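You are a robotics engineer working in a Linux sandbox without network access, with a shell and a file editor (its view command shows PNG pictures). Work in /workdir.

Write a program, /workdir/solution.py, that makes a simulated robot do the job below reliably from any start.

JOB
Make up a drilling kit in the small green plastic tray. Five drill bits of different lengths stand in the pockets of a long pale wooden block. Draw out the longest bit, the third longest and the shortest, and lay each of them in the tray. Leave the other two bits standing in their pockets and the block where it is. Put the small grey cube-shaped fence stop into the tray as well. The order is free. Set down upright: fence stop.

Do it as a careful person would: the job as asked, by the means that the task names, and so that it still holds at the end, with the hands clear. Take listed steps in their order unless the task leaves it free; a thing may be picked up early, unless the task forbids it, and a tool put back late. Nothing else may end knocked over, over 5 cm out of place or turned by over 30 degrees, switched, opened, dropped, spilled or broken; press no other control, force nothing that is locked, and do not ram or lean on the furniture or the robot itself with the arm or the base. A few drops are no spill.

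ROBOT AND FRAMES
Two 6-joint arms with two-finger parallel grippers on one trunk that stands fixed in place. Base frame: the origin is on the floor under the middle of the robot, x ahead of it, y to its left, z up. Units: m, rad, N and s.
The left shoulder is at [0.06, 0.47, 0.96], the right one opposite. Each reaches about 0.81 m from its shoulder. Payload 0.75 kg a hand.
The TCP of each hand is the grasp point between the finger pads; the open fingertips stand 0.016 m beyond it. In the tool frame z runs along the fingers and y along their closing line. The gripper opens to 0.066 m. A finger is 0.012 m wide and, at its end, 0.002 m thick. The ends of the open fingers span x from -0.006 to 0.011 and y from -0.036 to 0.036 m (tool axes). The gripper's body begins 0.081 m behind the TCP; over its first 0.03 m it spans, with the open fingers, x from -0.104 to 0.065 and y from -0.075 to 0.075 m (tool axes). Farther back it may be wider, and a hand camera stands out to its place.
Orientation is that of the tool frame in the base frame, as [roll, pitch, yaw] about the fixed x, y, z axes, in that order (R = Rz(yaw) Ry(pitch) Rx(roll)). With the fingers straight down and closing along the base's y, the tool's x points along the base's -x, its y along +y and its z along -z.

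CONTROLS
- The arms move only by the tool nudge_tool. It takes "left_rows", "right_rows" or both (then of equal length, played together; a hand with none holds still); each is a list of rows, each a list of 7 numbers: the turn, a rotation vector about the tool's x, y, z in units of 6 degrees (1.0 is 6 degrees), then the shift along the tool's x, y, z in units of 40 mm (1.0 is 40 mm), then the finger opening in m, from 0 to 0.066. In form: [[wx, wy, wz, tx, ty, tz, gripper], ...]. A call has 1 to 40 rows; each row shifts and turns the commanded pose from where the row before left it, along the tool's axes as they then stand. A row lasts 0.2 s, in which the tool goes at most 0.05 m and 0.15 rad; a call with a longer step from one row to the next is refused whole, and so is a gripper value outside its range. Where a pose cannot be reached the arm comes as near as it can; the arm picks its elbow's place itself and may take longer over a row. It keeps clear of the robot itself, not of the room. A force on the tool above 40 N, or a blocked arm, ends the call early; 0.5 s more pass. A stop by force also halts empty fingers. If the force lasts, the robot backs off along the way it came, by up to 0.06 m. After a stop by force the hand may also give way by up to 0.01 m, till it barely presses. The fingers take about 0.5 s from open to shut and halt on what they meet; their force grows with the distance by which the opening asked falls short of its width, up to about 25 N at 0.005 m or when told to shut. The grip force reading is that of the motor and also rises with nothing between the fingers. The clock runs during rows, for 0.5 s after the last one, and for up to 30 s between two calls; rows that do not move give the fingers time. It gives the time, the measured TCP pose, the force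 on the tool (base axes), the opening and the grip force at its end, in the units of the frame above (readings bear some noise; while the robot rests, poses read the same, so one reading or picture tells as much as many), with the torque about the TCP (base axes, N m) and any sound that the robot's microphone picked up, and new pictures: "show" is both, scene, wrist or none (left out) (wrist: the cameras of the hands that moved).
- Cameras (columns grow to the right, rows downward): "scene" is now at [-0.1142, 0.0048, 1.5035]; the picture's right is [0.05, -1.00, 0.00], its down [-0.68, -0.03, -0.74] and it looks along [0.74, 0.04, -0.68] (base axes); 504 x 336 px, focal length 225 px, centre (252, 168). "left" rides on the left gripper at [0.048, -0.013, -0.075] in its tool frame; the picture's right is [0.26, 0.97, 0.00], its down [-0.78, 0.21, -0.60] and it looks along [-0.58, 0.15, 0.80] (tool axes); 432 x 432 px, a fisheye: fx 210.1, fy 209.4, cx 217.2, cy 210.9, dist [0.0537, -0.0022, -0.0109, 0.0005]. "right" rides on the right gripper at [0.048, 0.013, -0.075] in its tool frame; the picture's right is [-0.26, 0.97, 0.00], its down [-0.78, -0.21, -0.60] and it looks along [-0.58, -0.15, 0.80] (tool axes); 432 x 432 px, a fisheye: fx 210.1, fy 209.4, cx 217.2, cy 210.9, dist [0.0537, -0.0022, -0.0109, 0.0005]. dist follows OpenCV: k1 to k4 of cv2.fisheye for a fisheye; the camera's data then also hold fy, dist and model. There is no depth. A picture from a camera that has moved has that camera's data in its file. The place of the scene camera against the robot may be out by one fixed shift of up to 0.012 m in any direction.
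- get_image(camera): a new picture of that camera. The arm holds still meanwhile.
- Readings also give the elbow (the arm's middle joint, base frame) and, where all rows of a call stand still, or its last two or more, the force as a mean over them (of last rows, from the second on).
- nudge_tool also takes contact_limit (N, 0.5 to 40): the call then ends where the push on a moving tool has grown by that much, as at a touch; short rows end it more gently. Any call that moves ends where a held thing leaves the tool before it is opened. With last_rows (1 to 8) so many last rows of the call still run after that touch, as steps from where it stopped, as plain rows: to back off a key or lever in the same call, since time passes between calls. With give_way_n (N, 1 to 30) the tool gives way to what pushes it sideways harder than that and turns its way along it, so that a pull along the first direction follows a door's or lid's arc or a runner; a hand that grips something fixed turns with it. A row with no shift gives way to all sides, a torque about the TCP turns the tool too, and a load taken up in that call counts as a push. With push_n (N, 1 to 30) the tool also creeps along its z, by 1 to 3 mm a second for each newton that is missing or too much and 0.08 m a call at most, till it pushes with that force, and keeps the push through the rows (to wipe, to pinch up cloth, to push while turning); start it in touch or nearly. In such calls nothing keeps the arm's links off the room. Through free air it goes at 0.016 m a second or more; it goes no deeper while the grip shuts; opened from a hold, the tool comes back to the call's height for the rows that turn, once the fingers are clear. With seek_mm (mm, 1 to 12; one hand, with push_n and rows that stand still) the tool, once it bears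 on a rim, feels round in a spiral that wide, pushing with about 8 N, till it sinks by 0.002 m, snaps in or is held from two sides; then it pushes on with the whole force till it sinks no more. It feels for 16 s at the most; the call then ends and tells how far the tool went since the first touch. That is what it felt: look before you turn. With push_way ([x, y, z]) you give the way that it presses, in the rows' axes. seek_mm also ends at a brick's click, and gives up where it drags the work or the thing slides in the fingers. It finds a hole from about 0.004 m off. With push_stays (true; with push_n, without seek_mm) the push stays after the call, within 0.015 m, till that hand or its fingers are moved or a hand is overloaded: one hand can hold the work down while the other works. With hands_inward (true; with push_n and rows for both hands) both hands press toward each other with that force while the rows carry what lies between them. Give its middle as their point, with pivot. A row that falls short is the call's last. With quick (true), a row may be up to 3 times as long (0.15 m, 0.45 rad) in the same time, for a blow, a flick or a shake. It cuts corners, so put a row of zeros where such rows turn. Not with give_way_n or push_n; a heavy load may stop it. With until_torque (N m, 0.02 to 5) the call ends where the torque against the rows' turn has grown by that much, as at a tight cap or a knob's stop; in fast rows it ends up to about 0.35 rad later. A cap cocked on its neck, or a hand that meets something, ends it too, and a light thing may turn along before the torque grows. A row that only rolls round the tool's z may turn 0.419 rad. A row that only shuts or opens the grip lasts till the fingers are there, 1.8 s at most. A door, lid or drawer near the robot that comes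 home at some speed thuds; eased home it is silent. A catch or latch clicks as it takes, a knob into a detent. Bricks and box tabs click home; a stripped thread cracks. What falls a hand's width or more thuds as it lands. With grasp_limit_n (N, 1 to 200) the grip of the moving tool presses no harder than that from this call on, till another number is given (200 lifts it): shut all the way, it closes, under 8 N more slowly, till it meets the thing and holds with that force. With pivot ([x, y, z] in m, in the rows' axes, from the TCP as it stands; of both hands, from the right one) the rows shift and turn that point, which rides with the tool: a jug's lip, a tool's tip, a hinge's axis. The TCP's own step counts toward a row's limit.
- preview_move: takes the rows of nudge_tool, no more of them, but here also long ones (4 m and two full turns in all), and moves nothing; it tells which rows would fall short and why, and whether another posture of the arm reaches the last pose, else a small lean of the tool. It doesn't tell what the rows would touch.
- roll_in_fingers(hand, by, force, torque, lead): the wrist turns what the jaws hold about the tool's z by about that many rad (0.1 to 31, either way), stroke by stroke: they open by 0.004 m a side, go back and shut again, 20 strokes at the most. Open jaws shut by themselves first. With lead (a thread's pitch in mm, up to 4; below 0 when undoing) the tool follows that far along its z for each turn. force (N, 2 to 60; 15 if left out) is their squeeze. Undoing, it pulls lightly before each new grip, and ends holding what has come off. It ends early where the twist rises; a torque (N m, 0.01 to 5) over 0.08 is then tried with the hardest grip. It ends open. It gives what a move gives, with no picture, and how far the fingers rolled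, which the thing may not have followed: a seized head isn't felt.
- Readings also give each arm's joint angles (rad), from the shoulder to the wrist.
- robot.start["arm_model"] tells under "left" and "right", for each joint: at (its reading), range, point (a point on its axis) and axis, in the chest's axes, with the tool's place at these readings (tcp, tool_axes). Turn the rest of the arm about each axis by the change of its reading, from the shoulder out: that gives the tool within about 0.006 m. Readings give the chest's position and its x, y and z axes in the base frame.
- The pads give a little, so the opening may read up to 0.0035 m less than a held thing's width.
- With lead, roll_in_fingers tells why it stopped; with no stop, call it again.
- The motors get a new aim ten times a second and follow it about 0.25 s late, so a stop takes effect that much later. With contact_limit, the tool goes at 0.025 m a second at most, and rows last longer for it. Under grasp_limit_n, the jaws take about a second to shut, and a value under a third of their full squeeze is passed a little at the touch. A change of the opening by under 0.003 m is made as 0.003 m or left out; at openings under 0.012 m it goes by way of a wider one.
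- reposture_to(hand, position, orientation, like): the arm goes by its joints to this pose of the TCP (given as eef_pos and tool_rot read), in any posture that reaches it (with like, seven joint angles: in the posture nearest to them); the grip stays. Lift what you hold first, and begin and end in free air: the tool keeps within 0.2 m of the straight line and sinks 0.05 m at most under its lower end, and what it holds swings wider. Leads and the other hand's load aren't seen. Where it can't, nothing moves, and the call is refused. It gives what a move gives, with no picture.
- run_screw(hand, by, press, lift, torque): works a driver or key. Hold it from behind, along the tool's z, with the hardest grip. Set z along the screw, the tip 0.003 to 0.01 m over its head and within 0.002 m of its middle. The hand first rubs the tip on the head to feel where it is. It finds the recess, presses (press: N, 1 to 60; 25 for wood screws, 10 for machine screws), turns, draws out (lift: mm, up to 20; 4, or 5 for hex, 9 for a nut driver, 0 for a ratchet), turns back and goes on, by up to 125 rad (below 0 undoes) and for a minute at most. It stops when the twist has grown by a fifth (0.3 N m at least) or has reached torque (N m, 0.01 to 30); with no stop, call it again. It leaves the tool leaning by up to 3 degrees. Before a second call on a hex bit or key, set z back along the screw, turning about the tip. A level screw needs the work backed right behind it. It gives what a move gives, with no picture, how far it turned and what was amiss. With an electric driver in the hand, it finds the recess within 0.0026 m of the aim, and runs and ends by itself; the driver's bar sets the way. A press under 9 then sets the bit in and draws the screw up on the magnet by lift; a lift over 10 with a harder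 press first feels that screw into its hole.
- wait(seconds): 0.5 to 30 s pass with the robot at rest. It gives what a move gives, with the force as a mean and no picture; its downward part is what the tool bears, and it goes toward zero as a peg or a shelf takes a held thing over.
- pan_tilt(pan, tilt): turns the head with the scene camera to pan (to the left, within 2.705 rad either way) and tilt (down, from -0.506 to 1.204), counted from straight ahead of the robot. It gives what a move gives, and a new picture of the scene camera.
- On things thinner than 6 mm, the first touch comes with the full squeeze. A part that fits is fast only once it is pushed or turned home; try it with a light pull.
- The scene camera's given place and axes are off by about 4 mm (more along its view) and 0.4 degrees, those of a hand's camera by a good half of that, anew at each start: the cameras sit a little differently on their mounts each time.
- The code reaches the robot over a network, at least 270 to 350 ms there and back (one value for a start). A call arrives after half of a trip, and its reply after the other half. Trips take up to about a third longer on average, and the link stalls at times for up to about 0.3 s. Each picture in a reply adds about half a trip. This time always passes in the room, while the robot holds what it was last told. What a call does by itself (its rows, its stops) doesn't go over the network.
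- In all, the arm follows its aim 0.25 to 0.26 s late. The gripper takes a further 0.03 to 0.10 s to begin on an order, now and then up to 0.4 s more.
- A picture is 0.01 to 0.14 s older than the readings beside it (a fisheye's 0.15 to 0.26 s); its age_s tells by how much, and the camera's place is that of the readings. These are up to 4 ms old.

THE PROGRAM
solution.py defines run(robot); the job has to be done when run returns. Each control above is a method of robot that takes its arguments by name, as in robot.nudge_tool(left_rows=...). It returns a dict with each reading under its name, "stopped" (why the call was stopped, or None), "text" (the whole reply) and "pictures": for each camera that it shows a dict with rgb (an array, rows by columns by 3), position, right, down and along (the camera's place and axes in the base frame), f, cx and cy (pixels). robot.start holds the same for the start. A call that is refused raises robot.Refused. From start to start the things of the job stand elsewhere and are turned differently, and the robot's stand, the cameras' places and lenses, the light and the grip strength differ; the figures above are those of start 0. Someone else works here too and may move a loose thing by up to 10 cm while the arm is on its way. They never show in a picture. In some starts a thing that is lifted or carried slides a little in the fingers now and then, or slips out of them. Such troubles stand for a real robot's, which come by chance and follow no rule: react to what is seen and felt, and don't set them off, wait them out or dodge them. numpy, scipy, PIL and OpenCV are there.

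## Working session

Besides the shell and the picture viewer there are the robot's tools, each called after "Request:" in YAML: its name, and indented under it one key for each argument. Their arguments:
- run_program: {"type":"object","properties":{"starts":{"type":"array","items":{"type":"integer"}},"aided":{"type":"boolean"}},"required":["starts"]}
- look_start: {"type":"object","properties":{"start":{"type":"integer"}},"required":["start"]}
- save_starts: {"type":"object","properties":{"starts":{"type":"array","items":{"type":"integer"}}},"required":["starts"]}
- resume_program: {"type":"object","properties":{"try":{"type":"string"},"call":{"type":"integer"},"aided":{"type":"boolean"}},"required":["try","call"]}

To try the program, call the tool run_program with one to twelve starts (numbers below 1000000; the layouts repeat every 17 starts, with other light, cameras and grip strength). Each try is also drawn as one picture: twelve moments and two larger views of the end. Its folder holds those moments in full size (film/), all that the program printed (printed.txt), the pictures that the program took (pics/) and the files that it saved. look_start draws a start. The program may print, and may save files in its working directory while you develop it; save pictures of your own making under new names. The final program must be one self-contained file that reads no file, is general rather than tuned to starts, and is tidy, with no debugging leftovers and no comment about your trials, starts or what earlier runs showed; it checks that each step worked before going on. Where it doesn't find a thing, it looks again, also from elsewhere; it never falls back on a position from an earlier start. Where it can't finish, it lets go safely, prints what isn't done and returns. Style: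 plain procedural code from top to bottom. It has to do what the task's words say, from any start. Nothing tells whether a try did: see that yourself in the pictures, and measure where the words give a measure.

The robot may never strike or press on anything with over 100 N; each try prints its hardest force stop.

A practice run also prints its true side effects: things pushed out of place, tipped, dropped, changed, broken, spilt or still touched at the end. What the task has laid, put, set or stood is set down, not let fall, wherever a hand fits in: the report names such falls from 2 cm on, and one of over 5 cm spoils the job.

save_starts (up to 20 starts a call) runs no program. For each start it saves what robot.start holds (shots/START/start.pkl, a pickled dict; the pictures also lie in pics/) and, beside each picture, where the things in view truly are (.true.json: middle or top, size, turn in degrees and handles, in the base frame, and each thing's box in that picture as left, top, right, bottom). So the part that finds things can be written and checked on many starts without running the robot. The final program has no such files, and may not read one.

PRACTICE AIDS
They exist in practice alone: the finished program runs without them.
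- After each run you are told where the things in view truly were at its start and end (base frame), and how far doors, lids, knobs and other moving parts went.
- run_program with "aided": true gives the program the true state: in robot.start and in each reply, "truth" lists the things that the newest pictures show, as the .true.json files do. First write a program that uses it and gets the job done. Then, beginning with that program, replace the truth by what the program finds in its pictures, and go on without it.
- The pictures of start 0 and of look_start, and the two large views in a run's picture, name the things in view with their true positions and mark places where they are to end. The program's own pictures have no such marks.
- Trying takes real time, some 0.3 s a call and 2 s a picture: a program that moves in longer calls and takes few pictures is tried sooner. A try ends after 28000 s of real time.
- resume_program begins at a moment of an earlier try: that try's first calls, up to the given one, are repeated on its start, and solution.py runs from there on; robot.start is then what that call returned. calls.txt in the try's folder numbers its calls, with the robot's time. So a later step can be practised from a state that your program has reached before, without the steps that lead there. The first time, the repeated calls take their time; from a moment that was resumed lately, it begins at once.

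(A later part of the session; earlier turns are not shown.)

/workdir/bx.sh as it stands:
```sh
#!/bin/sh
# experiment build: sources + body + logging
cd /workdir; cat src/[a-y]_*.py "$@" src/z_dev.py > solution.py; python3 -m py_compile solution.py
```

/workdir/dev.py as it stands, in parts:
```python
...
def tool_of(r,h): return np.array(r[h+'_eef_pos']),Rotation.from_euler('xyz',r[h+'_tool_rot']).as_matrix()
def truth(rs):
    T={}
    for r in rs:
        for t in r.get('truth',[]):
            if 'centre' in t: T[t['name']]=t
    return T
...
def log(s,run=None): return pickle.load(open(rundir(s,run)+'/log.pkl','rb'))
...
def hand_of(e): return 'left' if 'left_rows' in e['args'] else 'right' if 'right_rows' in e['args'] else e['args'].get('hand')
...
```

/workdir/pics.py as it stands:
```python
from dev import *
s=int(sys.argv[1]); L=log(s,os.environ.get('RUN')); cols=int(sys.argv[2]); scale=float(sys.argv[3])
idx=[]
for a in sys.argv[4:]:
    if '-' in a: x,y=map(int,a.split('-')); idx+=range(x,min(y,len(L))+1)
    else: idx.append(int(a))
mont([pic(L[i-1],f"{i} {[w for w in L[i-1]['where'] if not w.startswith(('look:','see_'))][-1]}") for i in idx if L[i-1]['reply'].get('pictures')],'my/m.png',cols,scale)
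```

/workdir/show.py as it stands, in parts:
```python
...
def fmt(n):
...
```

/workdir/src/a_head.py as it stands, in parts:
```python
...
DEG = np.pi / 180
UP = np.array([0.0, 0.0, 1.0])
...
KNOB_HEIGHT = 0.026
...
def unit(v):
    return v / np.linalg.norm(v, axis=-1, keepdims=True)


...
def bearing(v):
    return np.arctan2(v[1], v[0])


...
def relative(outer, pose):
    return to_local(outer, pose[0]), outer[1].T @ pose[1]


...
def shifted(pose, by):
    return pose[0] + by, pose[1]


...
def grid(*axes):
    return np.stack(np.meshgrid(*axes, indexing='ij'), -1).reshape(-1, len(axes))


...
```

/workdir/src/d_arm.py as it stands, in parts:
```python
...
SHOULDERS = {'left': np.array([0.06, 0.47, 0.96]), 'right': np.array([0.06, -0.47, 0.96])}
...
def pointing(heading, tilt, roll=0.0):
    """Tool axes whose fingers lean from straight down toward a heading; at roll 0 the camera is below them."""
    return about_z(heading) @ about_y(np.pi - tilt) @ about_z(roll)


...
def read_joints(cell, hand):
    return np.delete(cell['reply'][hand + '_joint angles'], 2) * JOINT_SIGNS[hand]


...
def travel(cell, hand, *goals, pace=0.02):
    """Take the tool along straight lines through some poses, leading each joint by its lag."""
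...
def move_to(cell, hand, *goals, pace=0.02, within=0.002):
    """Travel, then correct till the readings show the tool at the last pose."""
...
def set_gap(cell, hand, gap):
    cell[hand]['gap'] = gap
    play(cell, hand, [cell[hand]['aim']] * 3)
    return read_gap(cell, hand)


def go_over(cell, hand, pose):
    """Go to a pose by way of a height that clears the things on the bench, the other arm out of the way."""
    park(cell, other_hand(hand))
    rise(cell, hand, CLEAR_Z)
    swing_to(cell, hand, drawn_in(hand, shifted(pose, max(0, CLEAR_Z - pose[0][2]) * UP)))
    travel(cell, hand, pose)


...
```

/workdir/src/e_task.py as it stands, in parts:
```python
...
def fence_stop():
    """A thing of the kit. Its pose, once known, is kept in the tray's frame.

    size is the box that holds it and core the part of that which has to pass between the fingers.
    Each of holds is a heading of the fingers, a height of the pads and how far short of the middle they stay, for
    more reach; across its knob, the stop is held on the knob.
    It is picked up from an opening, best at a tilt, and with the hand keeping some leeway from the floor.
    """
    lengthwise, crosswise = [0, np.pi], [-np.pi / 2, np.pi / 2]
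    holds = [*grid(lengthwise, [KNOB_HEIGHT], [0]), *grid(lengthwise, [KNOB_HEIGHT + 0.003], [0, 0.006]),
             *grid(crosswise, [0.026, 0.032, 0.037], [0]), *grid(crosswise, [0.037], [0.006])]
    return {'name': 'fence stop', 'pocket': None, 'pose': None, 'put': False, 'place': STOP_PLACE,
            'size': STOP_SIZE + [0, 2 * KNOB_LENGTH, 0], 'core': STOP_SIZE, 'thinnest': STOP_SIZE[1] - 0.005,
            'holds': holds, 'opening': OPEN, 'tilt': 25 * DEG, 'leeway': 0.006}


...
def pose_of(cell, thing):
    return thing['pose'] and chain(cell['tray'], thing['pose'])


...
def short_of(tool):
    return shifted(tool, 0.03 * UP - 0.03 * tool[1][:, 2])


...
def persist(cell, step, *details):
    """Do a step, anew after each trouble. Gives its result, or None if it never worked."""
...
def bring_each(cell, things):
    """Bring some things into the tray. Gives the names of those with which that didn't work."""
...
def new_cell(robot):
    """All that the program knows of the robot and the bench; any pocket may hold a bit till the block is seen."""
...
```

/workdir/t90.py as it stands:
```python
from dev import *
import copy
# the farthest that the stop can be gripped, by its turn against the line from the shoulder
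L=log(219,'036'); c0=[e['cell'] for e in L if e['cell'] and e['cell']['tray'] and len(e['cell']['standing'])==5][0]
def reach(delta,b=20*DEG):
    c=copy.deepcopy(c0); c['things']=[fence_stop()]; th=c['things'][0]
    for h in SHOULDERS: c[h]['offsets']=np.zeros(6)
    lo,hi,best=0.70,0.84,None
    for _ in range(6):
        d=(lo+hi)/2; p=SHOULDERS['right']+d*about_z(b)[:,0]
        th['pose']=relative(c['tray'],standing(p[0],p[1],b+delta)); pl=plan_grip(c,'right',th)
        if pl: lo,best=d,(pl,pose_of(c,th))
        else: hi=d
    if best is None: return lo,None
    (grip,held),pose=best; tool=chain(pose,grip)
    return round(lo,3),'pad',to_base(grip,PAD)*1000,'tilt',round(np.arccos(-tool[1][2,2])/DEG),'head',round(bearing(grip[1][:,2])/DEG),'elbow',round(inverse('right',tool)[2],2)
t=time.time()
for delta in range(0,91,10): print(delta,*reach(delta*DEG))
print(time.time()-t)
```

```bash
cd /workdir && cat > jt.py <<'E'
from show import *
# log with joints: jt.py START RUN from to
L=log(int(sys.argv[1]),sys.argv[2]); a,b=int(sys.argv[3]),int(sys.argv[4]); prev=None
for i,e in enumerate(L,1):
    t=truth([e['reply']]).get('fence stop'); ts=t and f"{t['centre']} t{t.get('tilt')} y{t['yaw']}"
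    show=ts if ts and ts!=prev else ''; prev=ts or prev
    if not a<=i<=b: continue
    h=hand_of(e); r=e['reply']; w=[x.split(':')[0] for x in e['where'] if not x.startswith(('run','persist'))]
    if not h: continue
    j=read_joints({'reply':r},h); p,R=tool_of(r,h)
    notes=[n for n in e['notes'] if n[0] not in ('refine','plan_placing','standing_bit','level_by')]
    print(i,'>'.join(w[-3:]),f"g{r[h+'_finger_gap']*1000:.0f}",'STOP' if r['stopped'] else '',j.round(2).tolist(),f"d{np.linalg.norm((p-SHOULDERS[h])[:2]):.3f} z{p[2]:.3f} tilt{np.arccos(-R[2,2])/DEG:.0f}",'|',show,'|',' '.join(fmt(n) for n in notes))
E
python3 jt.py 1020 039 14 53 | cut -c1-260; RUN=039 python3 pics.py 1020 4 1.0 14-53
```

```text
14 rise>move_to>travel g66  [0.78, -0.18, 1.9, 0.01, 0.81, -0.01] d0.416 z1.057 tilt35 |  | miss[-0.6 -1.   1.5]
15 look_at>go_over>swing_to g66  [0.32, 0.59, 0.96, -0.01, 0.78, -0.05] d0.661 z1.043 tilt46 |  | 
16 look_at>go_over>travel g66  [0.32, 0.72, 1.01, -0.0, 0.58, -0.05] d0.686 z0.966 tilt48 |  | miss[-0.1 -0.5 -1. ]
17 find_stop>look_at>set_gap g66  [0.32, 0.72, 1.01, -0.0, 0.58, -0.05] d0.686 z0.965 tilt48 |  | 
18 find_stop>look_at>look g66  [0.32, 0.72, 1.01, -0.0, 0.58, -0.05] d0.686 z0.964 tilt48 |  | fit_stop[ 804.1 -204.6  865.8]52,[0. 0.] plan_grip None plan_grip None
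19 rise>move_to>travel g66  [0.32, 0.59, 0.96, -0.01, 0.78, -0.04] d0.661 z1.048 tilt47 |  | miss[ 2.2 -0.2 -7.2]
20 look_at>go_over>swing_to g66  [0.34, 0.58, 0.97, -0.01, 0.77, -0.05] d0.661 z1.045 tilt47 |  | 
21 look_at>go_over>travel g66  [0.34, 0.68, 1.07, -0.01, 0.56, -0.05] d0.677 z0.964 tilt47 |  | miss[-0.6  0.8 -3.5]
22 find_stop>look_at>set_gap g66  [0.34, 0.68, 1.07, -0.01, 0.56, -0.05] d0.677 z0.963 tilt47 |  | 
23 find_stop>look_at>look g66  [0.34, 0.68, 1.08, -0.01, 0.56, -0.05] d0.677 z0.962 tilt47 |  | fit_stop[ 803.4 -204.3  866.4]52,[0. 0.] plan_grip
24 rise>move_to>travel g66  [0.34, 0.58, 0.96, -0.02, 0.77, -0.05] d0.662 z1.049 tilt47 |  | miss[ 3.   0.3 -5.6]
25 pick_up>go_over>swing_to g66  [0.33, 0.67, 0.96, 0.1, 0.44, -0.17] d0.709 z1.045 tilt62 |  | 
26 pick_up>go_over>travel g66  [0.32, 0.92, 0.88, 0.2, 0.25, -0.28] d0.745 z0.938 tilt63 |  | miss[ 0.5 -0.1  1.3]
27 take>pick_up>set_gap g66  [0.32, 0.92, 0.87, 0.2, 0.25, -0.28] d0.746 z0.938 tilt63 |  | 
28 pick_up>move_to>travel g66  [0.32, 0.92, 0.88, 0.19, 0.25, -0.26] d0.744 z0.935 tilt63 |  | miss[ 0.4 -2.1 -2.4]
29 pick_up>move_to>travel g66  [0.32, 0.92, 0.88, 0.21, 0.26, -0.29] d0.744 z0.935 tilt63 |  | miss[-0.1 -1.2 -2.3]
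30 pick_up>move_to>travel g66  [0.33, 0.92, 0.87, 0.19, 0.26, -0.27] d0.746 z0.940 tilt63 |  | miss[0.6 0.5 1.6]
31 take>pick_up>look g66  [0.33, 0.92, 0.87, 0.19, 0.26, -0.27] d0.746 z0.940 tilt63 |  | refit_stop[ 802.7 -202.1  866.8]53,[0. 0.]
32 pick_up>move_to>travel g66  [0.33, 1.15, 0.58, 0.21, 0.33, -0.3] d0.771 z0.889 tilt62 |  | miss[-1.3  0.8 -6.3]
33 pick_up>move_to>travel g66  [0.32, 1.15, 0.55, 0.21, 0.35, -0.3] d0.773 z0.896 tilt63 |  | miss[0.3 1.5 1.3]
34 pick_up>grasp>set_gap g36  [0.32, 1.16, 0.54, 0.21, 0.36, -0.29] d0.774 z0.899 tilt63 | [0.804, -0.213, 0.885] t1 y31.0 | 
35 rise>move_to>travel g36  [0.32, 0.85, 1.0, 0.34, 0.22, -0.42] d0.729 z0.936 tilt62 | [0.763, -0.229, 0.923] t1 y30.0 | miss[ -0.8  -3.6 -13.9]
36 rise>move_to>travel g36  [0.32, 0.84, 0.98, 0.35, 0.24, -0.44] d0.732 z0.951 tilt63 | [0.764, -0.225, 0.938] t1 y31.0 | miss[-0.5  1.5  1.2]
37 take>pick_up>look g36  [0.32, 0.84, 0.97, 0.35, 0.24, -0.44] d0.732 z0.952 tilt63 | [0.764, -0.225, 0.939] t1 y31.0 | refit_stop None fit_held_stop None
38 put_in_tray>carry_over>travel g36  [1.04, 0.87, 0.89, -1.05, 1.83, 1.87] d0.522 z0.965 tilt65 | [0.462, -0.145, 0.939] t1 y-44.0 | miss[-0.1  2.1  5.6]
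39 bring>put_in_tray>look g36  [1.04, 0.88, 0.89, -1.05, 1.83, 1.87] d0.522 z0.965 tilt65 | [0.462, -0.144, 0.94] t1 y-44.0 | refit_stop[ 463.9 -127.6  926. ]-48,[0. 0.] fit_held_stop[ 463.9 -127.6  926. ]-48,[0. 0.] fit_tray[432.4 -81.  864.4]-48,[-0.9 -0.7]
40 set_down>move_to>travel g36  [1.04, 0.98, 0.89, -1.05, 1.81, 1.97] d0.524 z0.913 tilt67 | [0.462, -0.144, 0.888] t0 y-46.0 | miss[ 0.3 -0.7 -2.3]
41 set_down>move_to>travel g36  [1.04, 0.98, 0.89, -1.05, 1.81, 1.97] d0.524 z0.913 tilt67 | [0.462, -0.143, 0.888] t1 y-46.0 | miss[ 0.1  0.7 -2.6]
42 set_down>move_to>travel g36  [1.04, 0.98, 0.89, -1.05, 1.81, 1.97] d0.524 z0.913 tilt67 |  | miss[ 0.   0.5 -2.8]
43 set_down>move_to>travel g36  [1.04, 0.98, 0.89, -1.05, 1.81, 1.96] d0.524 z0.913 tilt67 |  | miss[ 0.   0.5 -2.8]
44 set_down>touch_down>travel g36  [1.04, 0.97, 0.91, -1.06, 1.8, 1.98] d0.523 z0.912 tilt67 | [0.462, -0.144, 0.887] t1 y-46.0 | miss[-1.   0.2  6.8]
45 put_in_tray>set_down>set_gap g46  [1.04, 0.97, 0.91, -1.06, 1.8, 1.98] d0.523 z0.912 tilt67 | [0.462, -0.144, 0.888] t1 y-46.0 | 
46 rise>move_to>travel g46  [1.04, 0.84, 0.95, -1.06, 1.85, 1.9] d0.512 z0.971 tilt67 |  | miss[ 2.  -0.8 -5.9]
47 rise>move_to>travel g46  [1.06, 0.66, 0.94, -1.11, 1.94, 1.74] d0.485 z1.068 tilt66 |  | miss[2.1 0.9 1.8]
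48 look_at>go_over>swing_to g46  [0.7, -0.04, 1.77, -0.02, 0.87, -0.04] d0.446 z1.044 tilt31 |  | 
49 look_at>go_over>travel g46  [0.7, -0.03, 1.94, -0.01, 0.65, -0.04] d0.444 z0.997 tilt34 |  | miss[0.3 0.6 0.4]
50 find_stop>look_at>set_gap g66  [0.7, -0.03, 1.94, -0.02, 0.65, -0.03] d0.444 z0.997 tilt34 |  | 
51 find_stop>look_at>look g66  [0.7, -0.03, 1.94, -0.02, 0.65, -0.03] d0.444 z0.997 tilt34 |  | fit_stop[ 469.3 -138.7  864.9]-47,[0. 0.] fit_tray[432.  -93.5 858.7]-46,[0.7 1.1]
52 rise>move_to>travel g66  [0.7, -0.09, 1.78, -0.02, 0.86, -0.03] d0.442 z1.061 tilt34 |  | miss[-0.4 -2.   2.8]
53 park_both>park>swing_to g66  [-0.47, -0.57, 1.91, 0.06, 1.69, -0.5] d0.203 z1.116 tilt8 |  | 
```

View /workdir/my/m.png

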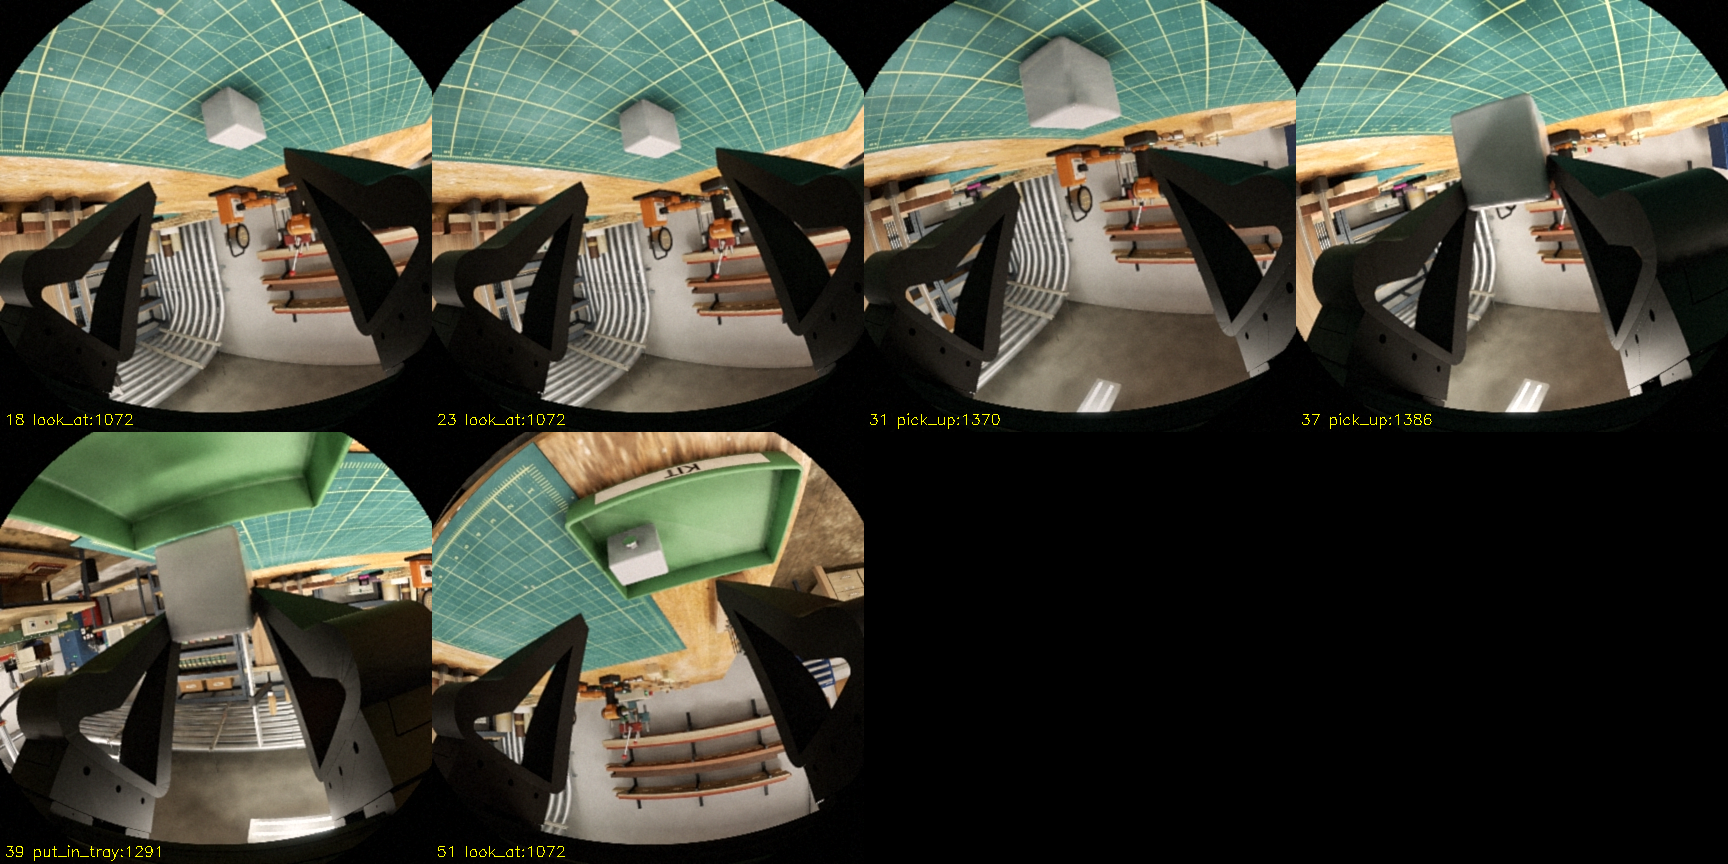

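```bash
cd /workdir && python3 - <<'E'
def sub(path, old, new, count=1):
    s=open(path).read(); assert s.count(old)==count, (path, old, s.count(old)); open(path,'w').write(s.replace(old,new))
sub('src/e_task.py','[KNOB_HEIGHT + 0.003], [0, 0.006]),','[KNOB_HEIGHT + 0.003], [0, 0.006, 0.012]),')
sub('src/e_task.py','*grid(crosswise, [0.037], [0.006])]','*grid(crosswise, [0.032], [0.005, 0.01])]')
E
cat > x_far.py <<'E'

def run(robot):
    cell = new_cell(robot)
    persist(cell, find_block)
    stop = cell['things'][0]
    target = (0.752, 0.768, 0.778, 0.788)[int(abs(robot.start['left_eef_pos'][0]) * 1e4) % 4]
    for _ in range(2):
        hand = persist(cell, find, stop)
        pose = pose_of(cell, stop)
        out = unit((pose[0] - SHOULDERS[hand]) * [1, 1, 0])
        d = (pose[0] - SHOULDERS[hand]) @ out
        print('target', target, 'now', round(d, 3))
        if d > target - 0.012: break
        axes = pointing(bearing(out), 55 * DEG)
        at = lambda x: (pose[0] + 0.016 * UP + x * out - 0.016 * axes[:, 2], axes)
        go_over(cell, hand, (at(-0.045)[0] + 0.06 * UP, pointing(bearing(out), 42 * DEG)))
        set_gap(cell, hand, 0.012)
        move_to(cell, hand, (at(-0.045)[0], pointing(bearing(out), 42 * DEG)), pace=0.01, within=0.004)
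        travel(cell, hand, at(target + 0.005 - d - 0.022), pace=0.006)
        travel(cell, hand, short_of(at(target - d - 0.03)), pace=0.01)
        stop['pose'] = relative(cell['tray'], shifted(pose, (target - d) * out))
    print(bring_each(cell, cell['things']))
    persist(cell, park_both)
E
./bx.sh x_far.py; python3 t90.py
```

```text
0 0.796 pad [-12.   0.  29.] tilt 65 head 0 elbow 0.58
10 0.796 pad [-12.   0.  29.] tilt 65 head -10 elbow 0.58
20 0.796 pad [-12.   0.  29.] tilt 65 head -20 elbow 0.57
30 0.794 pad [-12.   0.  29.] tilt 65 head -30 elbow 0.59
40 0.794 pad [-12.   0.  29.] tilt 65 head -40 elbow 0.57
50 0.787 pad [-12.   0.  29.] tilt 65 head -40 elbow 0.58
60 0.787 pad [-0. 10. 32.] tilt 65 head -70 elbow 0.6
70 0.794 pad [-0. 10. 32.] tilt 65 head -70 elbow 0.57
80 0.794 pad [-0. 10. 32.] tilt 65 head -80 elbow 0.58
90 0.794 pad [-0. 10. 32.] tilt 65 head -90 elbow 0.58
113.71362519264221
```

Request:
run_program:
  starts: [0,11,12,13,119,130,131,132,8,144,136,147]
  aided: true

```text
start 0: the program ran to its end; ended at 142 s after 63 calls; force stops 0; side effects: none; picture: runs/040_start0/film.png
truly, at the start (base frame, m): 10 mm drill bit middle [0.502, 0.05, 0.924], turned -135.0 degrees; kit tray top [0.424, -0.099, 0.866], turned -45.0 degrees; fence stop middle [0.711, -0.198, 0.884], turned 57.0 degrees; kit tray middle [0.424, -0.099, 0.877], turned -45.0 degrees; 8 mm drill bit middle [0.523, 0.071, 0.918], turned -135.0 degrees; drill bit block middle [0.544, 0.092, 0.872], turned -135.0 degrees
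truly, at the end (base frame, m): 10 mm drill bit middle [0.502, 0.05, 0.924], turned -135.0 degrees; kit tray top [0.424, -0.099, 0.866], turned -45.0 degrees; 6 mm drill bit middle [0.544, 0.092, 0.912], turned -135.0 degrees; 4 mm drill bit middle [0.587, 0.134, 0.906], turned -135.0 degrees; fence stop middle [0.788, -0.159, 0.884], turned 70.0 degrees
target 0.788 now 0.712
target 0.788 now 0.799
Trouble: the fence stop cannot be gripped where it is.
Trouble: the fence stop cannot be gripped where it is.
Trouble: the fence stop cannot be gripped where it is.
Trouble: the fence stop cannot be gripped where it is.
Trouble: the fence stop cannot be gripped where it is.
Trouble: the fence stop cannot be gripped where it is.
['fence stop']
calls 63 pictures 13

start 11: the program ran to its end; ended at 150 s after 68 calls; force stops 0; side effects: none; picture: runs/040_start11/film.png
truly, at the start (base frame, m): 10 mm drill bit middle [0.502, 0.05, 0.924], turned -135.0 degrees; kit tray top [0.424, -0.099, 0.866], turned -45.0 degrees; 6 mm drill bit middle [0.544, 0.092, 0.912], turned -135.0 degrees; fence stop middle [0.664, -0.124, 0.884], turned -25.0 degrees; kit tray middle [0.424, -0.099, 0.877], turned -45.0 degrees; 8 mm drill bit middle [0.523, 0.071, 0.918], turned -135.0 degrees; drill bit block middle [0.544, 0.092, 0.872], turned -135.0 degrees; 5 mm drill bit middle [0.566, 0.113, 0.909], turned -135.0 degrees
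truly, at the end (base frame, m): 10 mm drill bit middle [0.502, 0.05, 0.924], turned -135.0 degrees; kit tray top [0.424, -0.099, 0.866], turned -45.0 degrees; 6 mm drill bit middle [0.544, 0.092, 0.912], turned -135.0 degrees; 4 mm drill bit middle [0.587, 0.134, 0.906], turned -135.0 degrees; fence stop middle [0.473, -0.144, 0.888], turned -54.0 degrees
target 0.768 now 0.705
target 0.768 now 0.759
[]
calls 68 pictures 13

start 12: the program ran to its end; ended at 145 s after 61 calls; force stops 3, the hardest at 40 N; side effects: none; picture: runs/040_start12/film.png
truly, at the start (base frame, m): 10 mm drill bit middle [0.467, 0.014, 0.924], turned -135.0 degrees; kit tray top [0.389, -0.134, 0.866], turned -45.0 degrees; 6 mm drill bit middle [0.509, 0.057, 0.912], turned -135.0 degrees; 4 mm drill bit middle [0.552, 0.099, 0.906], turned -135.0 degrees; fence stop middle [0.67, -0.139, 0.884], turned 126.0 degrees; kit tray middle [0.389, -0.134, 0.877], turned -45.0 degrees; 8 mm drill bit middle [0.488, 0.035, 0.918], turned -135.0 degrees; drill bit block middle [0.509, 0.057, 0.872], turned -135.0 degrees; 5 mm drill bit middle [0.53, 0.078, 0.909], turned -135.0 degrees
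truly, at the end (base frame, m): 10 mm drill bit middle [0.467, 0.014, 0.924], turned -135.0 degrees; kit tray top [0.389, -0.134, 0.866], turned -45.0 degrees; 6 mm drill bit middle [0.509, 0.057, 0.912], turned -135.0 degrees; 4 mm drill bit middle [0.552, 0.099, 0.906], turned -135.0 degrees; fence stop middle [0.421, -0.175, 0.887], turned 116.0 degrees
truly, parts that move: cordless driver chuck turns from 0 (shut) to 360 (open) degrees: -0 at the start, -0 to -0 on the way, -0 at the end; cordless driver trigger slides from 0 (shut) to 8 (open) mm: -0 at the start, -0 to -0 on the way, -0 at the end
target 0.778 now 0.691
target 0.778 now 0.782
call 46 STOPPED stopped in row 8 (right hand): the force on the tool passed its limit at 40 N (the readings are from after the stop); the commanded pose is now the measured one ['bring_each:1523', 'persist:1512', 'bring:1485', 'take:1479', 'pick_up:1385', 'rise:873', 'move_to:855', 'travel:841']
Trouble: the right arm was stopped (stopped in row 8 (right hand): the force on the tool passed its limit at 40 N (the readings are from after the stop); the commanded pose is now the measured one).
call 47 STOPPED stopped in row 8 (right hand): the force on the tool passed its limit at 40 N (the readings are from after the stop); the commanded pose is now the measured one ['bring_each:1523', 'persist:1512', 'bring:1485', 'loaded_hand:1466', 'rise:873', 'move_to:855', 'travel:841']
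Trouble: the right arm was stopped (stopped in row 8 (right hand): the force on the tool passed its limit at 40 N (the readings are from after the stop); the commanded pose is now the measured one).
call 48 STOPPED stopped in row 9 (right hand): the force on the tool passed its limit at 40 N (the readings are from after the stop); the commanded pose is now the measured one ['bring_each:1523', 'persist:1512', 'bring:1485', 'loaded_hand:1466', 'rise:873', 'move_to:855', 'travel:841']
Trouble: the right arm was stopped (stopped in row 9 (right hand): the force on the tool passed its limit at 40 N (the readings are from after the stop); the commanded pose is now the measured one).
[]
calls 61 pictures 11

start 13: the program ran to its end; ended at 144 s after 65 calls; force stops 0; side effects: none; picture: runs/040_start13/film.png
truly, at the start (base frame, m): 10 mm drill bit middle [0.608, 0.085, 0.924], turned -135.0 degrees; kit tray top [0.53, -0.064, 0.866], turned -45.0 degrees; 6 mm drill bit middle [0.651, 0.127, 0.912], turned -135.0 degrees; 4 mm drill bit middle [0.693, 0.17, 0.906], turned -135.0 degrees; fence stop middle [0.66, -0.146, 0.884], turned 147.0 degrees; kit tray middle [0.53, -0.063, 0.877], turned -45.0 degrees; 8 mm drill bit middle [0.629, 0.106, 0.918], turned -135.0 degrees; drill bit block middle [0.651, 0.127, 0.872], turned -135.0 degrees
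truly, at the end (base frame, m): 10 mm drill bit middle [0.608, 0.085, 0.924], turned -135.0 degrees; kit tray top [0.53, -0.063, 0.866], turned -45.0 degrees; 6 mm drill bit middle [0.651, 0.127, 0.912], turned -135.0 degrees; 4 mm drill bit middle [0.693, 0.17, 0.906], turned -135.0 degrees; fence stop middle [0.575, -0.098, 0.888], turned 113.0 degrees
target 0.752 now 0.682
target 0.752 now 0.754
[]
calls 65 pictures 13

start 119: the program ran to its end; ended at 145 s after 63 calls; force stops 0; side effects: none; picture: runs/040_start119/film.png
truly, at the start (base frame, m): 10 mm drill bit middle [0.502, 0.05, 0.924], turned -135.0 degrees; kit tray top [0.424, -0.099, 0.866], turned -45.0 degrees; 6 mm drill bit middle [0.544, 0.092, 0.912], turned -135.0 degrees; 4 mm drill bit middle [0.587, 0.134, 0.906], turned -135.0 degrees; fence stop middle [0.711, -0.198, 0.884], turned 57.0 degrees; kit tray middle [0.424, -0.099, 0.877], turned -45.0 degrees; 8 mm drill bit middle [0.523, 0.071, 0.918], turned -135.0 degrees; drill bit block middle [0.544, 0.092, 0.872], turned -135.0 degrees; 5 mm drill bit middle [0.566, 0.113, 0.909], turned -135.0 degrees
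truly, at the end (base frame, m): 10 mm drill bit middle [0.502, 0.05, 0.924], turned -135.0 degrees; kit tray top [0.424, -0.099, 0.866], turned -45.0 degrees; 6 mm drill bit middle [0.544, 0.092, 0.912], turned -135.0 degrees; 4 mm drill bit middle [0.587, 0.134, 0.906], turned -135.0 degrees; fence stop middle [0.788, -0.161, 0.884], turned 70.0 degrees
target 0.788 now 0.712
target 0.788 now 0.798
Trouble: the fence stop cannot be gripped where it is.
Trouble: the fence stop cannot be gripped where it is.
Trouble: the fence stop cannot be gripped where it is.
Trouble: the fence stop cannot be gripped where it is.
Trouble: the fence stop cannot be gripped where it is.
Trouble: the fence stop cannot be gripped where it is.
['fence stop']
calls 63 pictures 13

start 130: the program ran to its end; ended at 169 s after 73 calls; force stops 0; side effects: none; picture: runs/040_start130/film.png
truly, at the start (base frame, m): 10 mm drill bit middle [0.502, 0.05, 0.924], turned -135.0 degrees; kit tray top [0.424, -0.099, 0.866], turned -45.0 degrees; 6 mm drill bit middle [0.544, 0.092, 0.912], turned -135.0 degrees; 4 mm drill bit middle [0.587, 0.134, 0.906], turned -135.0 degrees; fence stop middle [0.664, -0.124, 0.884], turned -25.0 degrees; kit tray middle [0.424, -0.099, 0.877], turned -45.0 degrees; 8 mm drill bit middle [0.523, 0.071, 0.918], turned -135.0 degrees; 5 mm drill bit middle [0.566, 0.113, 0.909], turned -135.0 degrees; drill bit block middle [0.544, 0.092, 0.872], turned -135.0 degrees
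truly, at the end (base frame, m): 10 mm drill bit middle [0.502, 0.05, 0.924], turned -135.0 degrees; kit tray top [0.424, -0.099, 0.866], turned -45.0 degrees; 6 mm drill bit middle [0.544, 0.092, 0.912], turned -135.0 degrees; 4 mm drill bit middle [0.587, 0.134, 0.906], turned -135.0 degrees; fence stop middle [0.464, -0.129, 0.887], turned -59.0 degrees
truly, parts that move: cordless driver chuck turns from 0 (shut) to 360 (open) degrees: -0 at the start, -0 to -0 on the way, -0 at the end
target 0.788 now 0.705
target 0.788 now 0.777
[]
calls 73 pictures 15

start 131: the program ran to its end; ended at 145 s after 61 calls; force stops 0; side effects: none; picture: runs/040_start131/film.png
truly, at the start (base frame, m): 10 mm drill bit middle [0.467, 0.014, 0.924], turned -135.0 degrees; kit tray top [0.389, -0.134, 0.866], turned -45.0 degrees; 6 mm drill bit middle [0.509, 0.057, 0.912], turned -135.0 degrees; 4 mm drill bit middle [0.552, 0.099, 0.906], turned -135.0 degrees; fence stop middle [0.67, -0.139, 0.884], turned 126.0 degrees; kit tray middle [0.389, -0.134, 0.877], turned -45.0 degrees; 8 mm drill bit middle [0.488, 0.035, 0.918], turned -135.0 degrees; 5 mm drill bit middle [0.53, 0.078, 0.909], turned -135.0 degrees; drill bit block middle [0.509, 0.057, 0.872], turned -135.0 degrees
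truly, at the end (base frame, m): 10 mm drill bit middle [0.467, 0.014, 0.924], turned -135.0 degrees; kit tray top [0.389, -0.134, 0.866], turned -45.0 degrees; 6 mm drill bit middle [0.509, 0.057, 0.912], turned -135.0 degrees; 4 mm drill bit middle [0.552, 0.099, 0.906], turned -135.0 degrees; fence stop middle [0.416, -0.186, 0.888], turned 24.0 degrees
truly, parts that move: cordless driver chuck turns from 0 (shut) to 360 (open) degrees: -0 at the start, -0 to -0 on the way, -0 at the end; cordless driver trigger slides from 0 (shut) to 8 (open) mm: -0 at the start, -0 to -0 on the way, -0 at the end
target 0.752 now 0.691
target 0.752 now 0.757
[]
calls 61 pictures 12

start 132: the program ran to its end; ended at 185 s after 82 calls; force stops 0; side effects: none; picture: runs/040_start132/film.png
truly, at the start (base frame, m): 10 mm drill bit middle [0.608, 0.085, 0.924], turned -135.0 degrees; kit tray top [0.53, -0.064, 0.866], turned -45.0 degrees; 6 mm drill bit middle [0.651, 0.127, 0.912], turned -135.0 degrees; 4 mm drill bit middle [0.693, 0.17, 0.906], turned -135.0 degrees; fence stop middle [0.66, -0.146, 0.884], turned 147.0 degrees; kit tray middle [0.53, -0.063, 0.877], turned -45.0 degrees; 8 mm drill bit middle [0.629, 0.106, 0.918], turned -135.0 degrees; drill bit block middle [0.651, 0.127, 0.872], turned -135.0 degrees; 5 mm drill bit middle [0.672, 0.149, 0.909], turned -135.0 degrees
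truly, at the end (base frame, m): 10 mm drill bit middle [0.608, 0.085, 0.924], turned -135.0 degrees; kit tray top [0.53, -0.064, 0.866], turned -45.0 degrees; 4 mm drill bit middle [0.693, 0.17, 0.906], turned -135.0 degrees; fence stop middle [0.565, -0.098, 0.887], turned 119.0 degrees
target 0.752 now 0.685
target 0.752 now 0.756
[]
calls 82 pictures 15

start 8: the program ran to its end; ended at 141 s after 61 calls; force stops 0; side effects: none; picture: runs/040_start8/film.png
truly, at the start (base frame, m): 10 mm drill bit middle [0.537, 0.014, 0.924], turned -135.0 degrees; kit tray top [0.46, -0.134, 0.866], turned -45.0 degrees; fence stop middle [0.658, -0.178, 0.884], turned -105.0 degrees; kit tray middle [0.459, -0.134, 0.877], turned -45.0 degrees; drill bit block middle [0.58, 0.057, 0.872], turned -135.0 degrees
truly, at the end (base frame, m): 10 mm drill bit middle [0.537, 0.014, 0.924], turned -135.0 degrees; kit tray top [0.46, -0.134, 0.866], turned -45.0 degrees; 6 mm drill bit middle [0.58, 0.057, 0.912], turned -135.0 degrees; 4 mm drill bit middle [0.622, 0.099, 0.906], turned -135.0 degrees; fence stop middle [0.488, -0.181, 0.887], turned -64.0 degrees
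target 0.778 now 0.672
target 0.778 now 0.782
[]
calls 61 pictures 12

start 144: the program ran to its end; ended at 59 s after 26 calls; force stops 1, the hardest at 40 N; side effects: none; picture: runs/040_start144/film.png
truly, at the start (base frame, m): 10 mm drill bit middle [0.537, 0.014, 0.924], turned -135.0 degrees; kit tray top [0.46, -0.134, 0.866], turned -45.0 degrees; 6 mm drill bit middle [0.58, 0.057, 0.912], turned -135.0 degrees; 4 mm drill bit middle [0.622, 0.099, 0.906], turned -135.0 degrees; fence stop middle [0.658, -0.178, 0.884], turned -105.0 degrees; 8 mm drill bit middle [0.559, 0.035, 0.918], turned -135.0 degrees; kit tray middle [0.459, -0.134, 0.877], turned -45.0 degrees; 5 mm drill bit middle [0.601, 0.078, 0.909], turned -135.0 degrees; drill bit block middle [0.58, 0.057, 0.872], turned -135.0 degrees
truly, at the end (base frame, m): 10 mm drill bit middle [0.537, 0.014, 0.924], turned -135.0 degrees; kit tray top [0.46, -0.134, 0.866], turned -45.0 degrees; 6 mm drill bit middle [0.58, 0.057, 0.912], turned -135.0 degrees; 4 mm drill bit middle [0.622, 0.099, 0.906], turned -135.0 degrees; fence stop middle [0.759, -0.114, 0.884], turned -59.0 degrees; cutting mat middle [0.802, -0.218, 0.861], turned -132.0 degrees; 8 mm drill bit middle [0.559, 0.035, 0.918], turned -135.0 degrees; drill bit block middle [0.58, 0.057, 0.872], turned -135.0 degrees; 5 mm drill bit middle [0.601, 0.078, 0.909], turned -135.0 degrees; kit tray middle [0.459, -0.134, 0.877], turned -45.0 degrees
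target 0.788 now 0.671
call 26 STOPPED stopped in row 4 (right hand): the force on the tool passed its limit at 40 N (the readings are from after the stop); the commanded pose is now the measured one ['travel:841']
Traceback (most recent call last):
  File "solution.py", line 1630, in run
    _run(_Robot(robot))
    ~~~~^^^^^^^^^^^^^^^
  File "solution.py", line 1582, in run
    travel(cell, hand, short_of(at(target - d - 0.03)), pace=0.01)
    ~~~~~~^^^^^^^^^^^^^^^^^^^^^^^^^^^^^^^^^^^^^^^^^^^^^^^^^^^^^^^^
  File "solution.py", line 1617, in wrapped
    out = inner(*a, **k)
  File "solution.py", line 841, in travel
    play(cell, hand, aims + aims[-1:])
    ~~~~^^^^^^^^^^^^^^^^^^^^^^^^^^^^^^
  File "solution.py", line 808, in play
    check_arm(cell, hand)
    ~~~~~~~~~^^^^^^^^^^^^
  File "solution.py", line 795, in check_arm
    raise Trouble(f'the {hand} arm was stopped ({stopped})')
<run_path>.Trouble: the right arm was stopped (stopped in row 4 (right hand): the force on the tool passed its limit at 40 N (the readings are from after the stop); the commanded pose is now the measured one)
calls 26 pictures 6

start 136: the program ran to its end; ended at 230 s after 97 calls; force stops 0; side effects: kit tray was pushed out of place; picture: runs/040_start136/film.png
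truly, at the start (base frame, m): 10 mm drill bit middle [0.502, 0.05, 0.924], turned -135.0 degrees; kit tray top [0.424, -0.099, 0.866], turned -45.0 degrees; 6 mm drill bit middle [0.544, 0.092, 0.912], turned -135.0 degrees; 4 mm drill bit middle [0.587, 0.134, 0.906], turned -135.0 degrees; fence stop middle [0.711, -0.197, 0.884], turned 57.0 degrees; kit tray middle [0.424, -0.099, 0.877], turned -45.0 degrees; 8 mm drill bit middle [0.523, 0.071, 0.918], turned -135.0 degrees; 5 mm drill bit middle [0.566, 0.113, 0.909], turned -135.0 degrees; drill bit block middle [0.544, 0.092, 0.872], turned -135.0 degrees
truly, at the end (base frame, m): 10 mm drill bit middle [0.52, 0.071, 0.924], turned -139.0 degrees; kit tray top [0.459, -0.03, 0.866], turned -51.0 degrees; 6 mm drill bit middle [0.565, 0.111, 0.912], turned -139.0 degrees; 4 mm drill bit middle [0.611, 0.151, 0.906], turned -139.0 degrees; fence stop middle [0.464, -0.044, 0.887], turned 141.0 degrees
truly, parts that move: cordless driver chuck turns from 0 (shut) to 360 (open) degrees: -0 at the start, -0 to -0 on the way, -0 at the end
target 0.752 now 0.712
target 0.752 now 0.78
Trouble: something is in the way of the right hand.
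[]
calls 97 pictures 19

start 147: the program ran to its end; ended at 172 s after 74 calls; force stops 0; side effects: none; picture: runs/040_start147/film.png
truly, at the start (base frame, m): 10 mm drill bit middle [0.502, 0.05, 0.924], turned -135.0 degrees; kit tray top [0.424, -0.099, 0.866], turned -45.0 degrees; 6 mm drill bit middle [0.544, 0.092, 0.912], turned -135.0 degrees; 4 mm drill bit middle [0.587, 0.134, 0.906], turned -135.0 degrees; fence stop middle [0.664, -0.124, 0.884], turned -25.0 degrees; kit tray middle [0.424, -0.099, 0.877], turned -45.0 degrees; 8 mm drill bit middle [0.523, 0.071, 0.918], turned -135.0 degrees; drill bit block middle [0.544, 0.092, 0.872], turned -135.0 degrees; 5 mm drill bit middle [0.566, 0.113, 0.909], turned -135.0 degrees
truly, at the end (base frame, m): 10 mm drill bit middle [0.502, 0.05, 0.924], turned -135.0 degrees; kit tray top [0.424, -0.099, 0.866], turned -45.0 degrees; 6 mm drill bit middle [0.544, 0.092, 0.912], turned -135.0 degrees; 4 mm drill bit middle [0.587, 0.134, 0.906], turned -135.0 degrees; fence stop middle [0.462, -0.151, 0.888], turned -54.0 degrees
target 0.778 now 0.706
target 0.778 now 0.77
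[]
calls 74 pictures 15
```

```bash
cd /workdir && cp old/solution_v7_final.py solution.py && md5sum solution.py && ls && wc -l src/*.py && diff -r old/src_v7 src
```

```text
18acf4e3b7ec0815d3e733bda5b0c286  solution.py
__pycache__
build.sh
bx.sh
camlib.py
dev.py
exp1.py
explore1.py
explore2.py
fin.py
jt.py
kin.py
mkexp.py
mont.py
moves.py
my
old
pics
pics.py
reg.py
reg2.py
runs
shots
show.py
solution.py
src
start0
t1.py
t10.py
t11.py
t12.py
t13.py
t14.py
t15.py
t16.py
t17.py
t18.py
t19.py
t2.py
t20.py
t21.py
t22.py
t23.py
t24.py
t25.py
t26.py
t27.py
t28.py
t29.py
t3.py
t30.py
t31.py
t32.py
t33.py
t34.py
t35.py
t36.py
t37.py
t38.py
t39.py
t4.py
t40.py
t41.py
t42.py
t43.py
t44.py
t45.py
t5.py
t50.py
t51.py
t52.py
t53.py
t54.py
t55.py
t56.py
t57.py
t58.py
t59.py
t6.py
t60.py
t61.py
t62.py
t63.py
t64.py
t65.py
t66.py
t67.py
t68.py
t69.py
t7.py
t70.py
t71.py
t72.py
t73.py
t74.py
t75.py
t76.py
t77.py
t78.py
t79.py
t8.py
t80.py
t81.py
t82.py
t83.py
t84.py
t85.py
t86.py
t87.py
t88.py
t89.py
t9.py
t90.py
t90b.py
tr.py
x_drop.py
x_drop2.py
x_far.py
x_letgo.py
x_pinch.py
x_stop.py
  130 src/a_head.py
  217 src/b_view.py
  342 src/c_find.py
  285 src/d_arm.py
  588 src/e_task.py
   50 src/z_dev.py
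 1612 total
diff -r old/src_v7/d_arm.py src/d_arm.py
9c9
< JOINTS_HIGH = np.array([2.0, 1.15, 2.8, 2.6, 2.05, 2.86])
---
> JOINTS_HIGH = np.array([2.0, 1.19, 2.8, 2.6, 2.05, 2.86])
diff -r old/src_v7/e_task.py src/e_task.py
9c9,10
<     Each of holds is a heading of the fingers and a height of the pads; across its knob, the stop is held on the knob.
---
>     Each of holds is a heading of the fingers, a height of the pads and how far short of the middle they stay, for
>     more reach; across its knob, the stop is held on the knob.
12c13,15
<     holds = [*grid([0, np.pi], [KNOB_HEIGHT]), *grid([-np.pi / 2, np.pi / 2], [0.026, 0.032, 0.037])]
---
>     lengthwise, crosswise = [0, np.pi], [-np.pi / 2, np.pi / 2]
>     holds = [*grid(lengthwise, [KNOB_HEIGHT], [0]), *grid(lengthwise, [KNOB_HEIGHT + 0.003], [0, 0.006, 0.012]),
>              *grid(crosswise, [0.026, 0.032, 0.037], [0]), *grid(crosswise, [0.032], [0.005, 0.01])]
21c24
<             'holds': grid([0, np.pi], np.linspace(0.006, 0.01, 5)), 'opening': 0.024, 'tilt': 0.0, 'leeway': 0.0}
---
>             'holds': grid([0, np.pi], np.linspace(0.006, 0.01, 5), [0]), 'opening': 0.024, 'tilt': 0.0, 'leeway': 0.0}
352,353c355,356
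<     for (side, height), skew, tilt in itertools.product(thing['holds'], skews, span(65, 5) * DEG):
<         grip, square = [shifted((-axes @ PAD, axes), height * UP)
---
>     for (side, height, short), skew, tilt in itertools.product(thing['holds'], skews, span(65, 5) * DEG):
>         grip, square = [(about_z(side) @ [-short, 0, height] - axes @ PAD, axes)
366c369
<             cost = abs(tilt - thing['tilt']) + 20 * skew ** 2 + 30 * height + 300 * max(0, 0.008 - room)
---
>             cost = abs(tilt - thing['tilt']) + 20 * skew ** 2 + 30 * height + 300 * (short + max(0, 0.008 - room))
368c371
<             options.append((cost, (side, height, tilt), grip, relative(square, ORIGIN)))
---
>             options.append((cost, (side, height, short, tilt), grip, relative(square, ORIGIN)))
```

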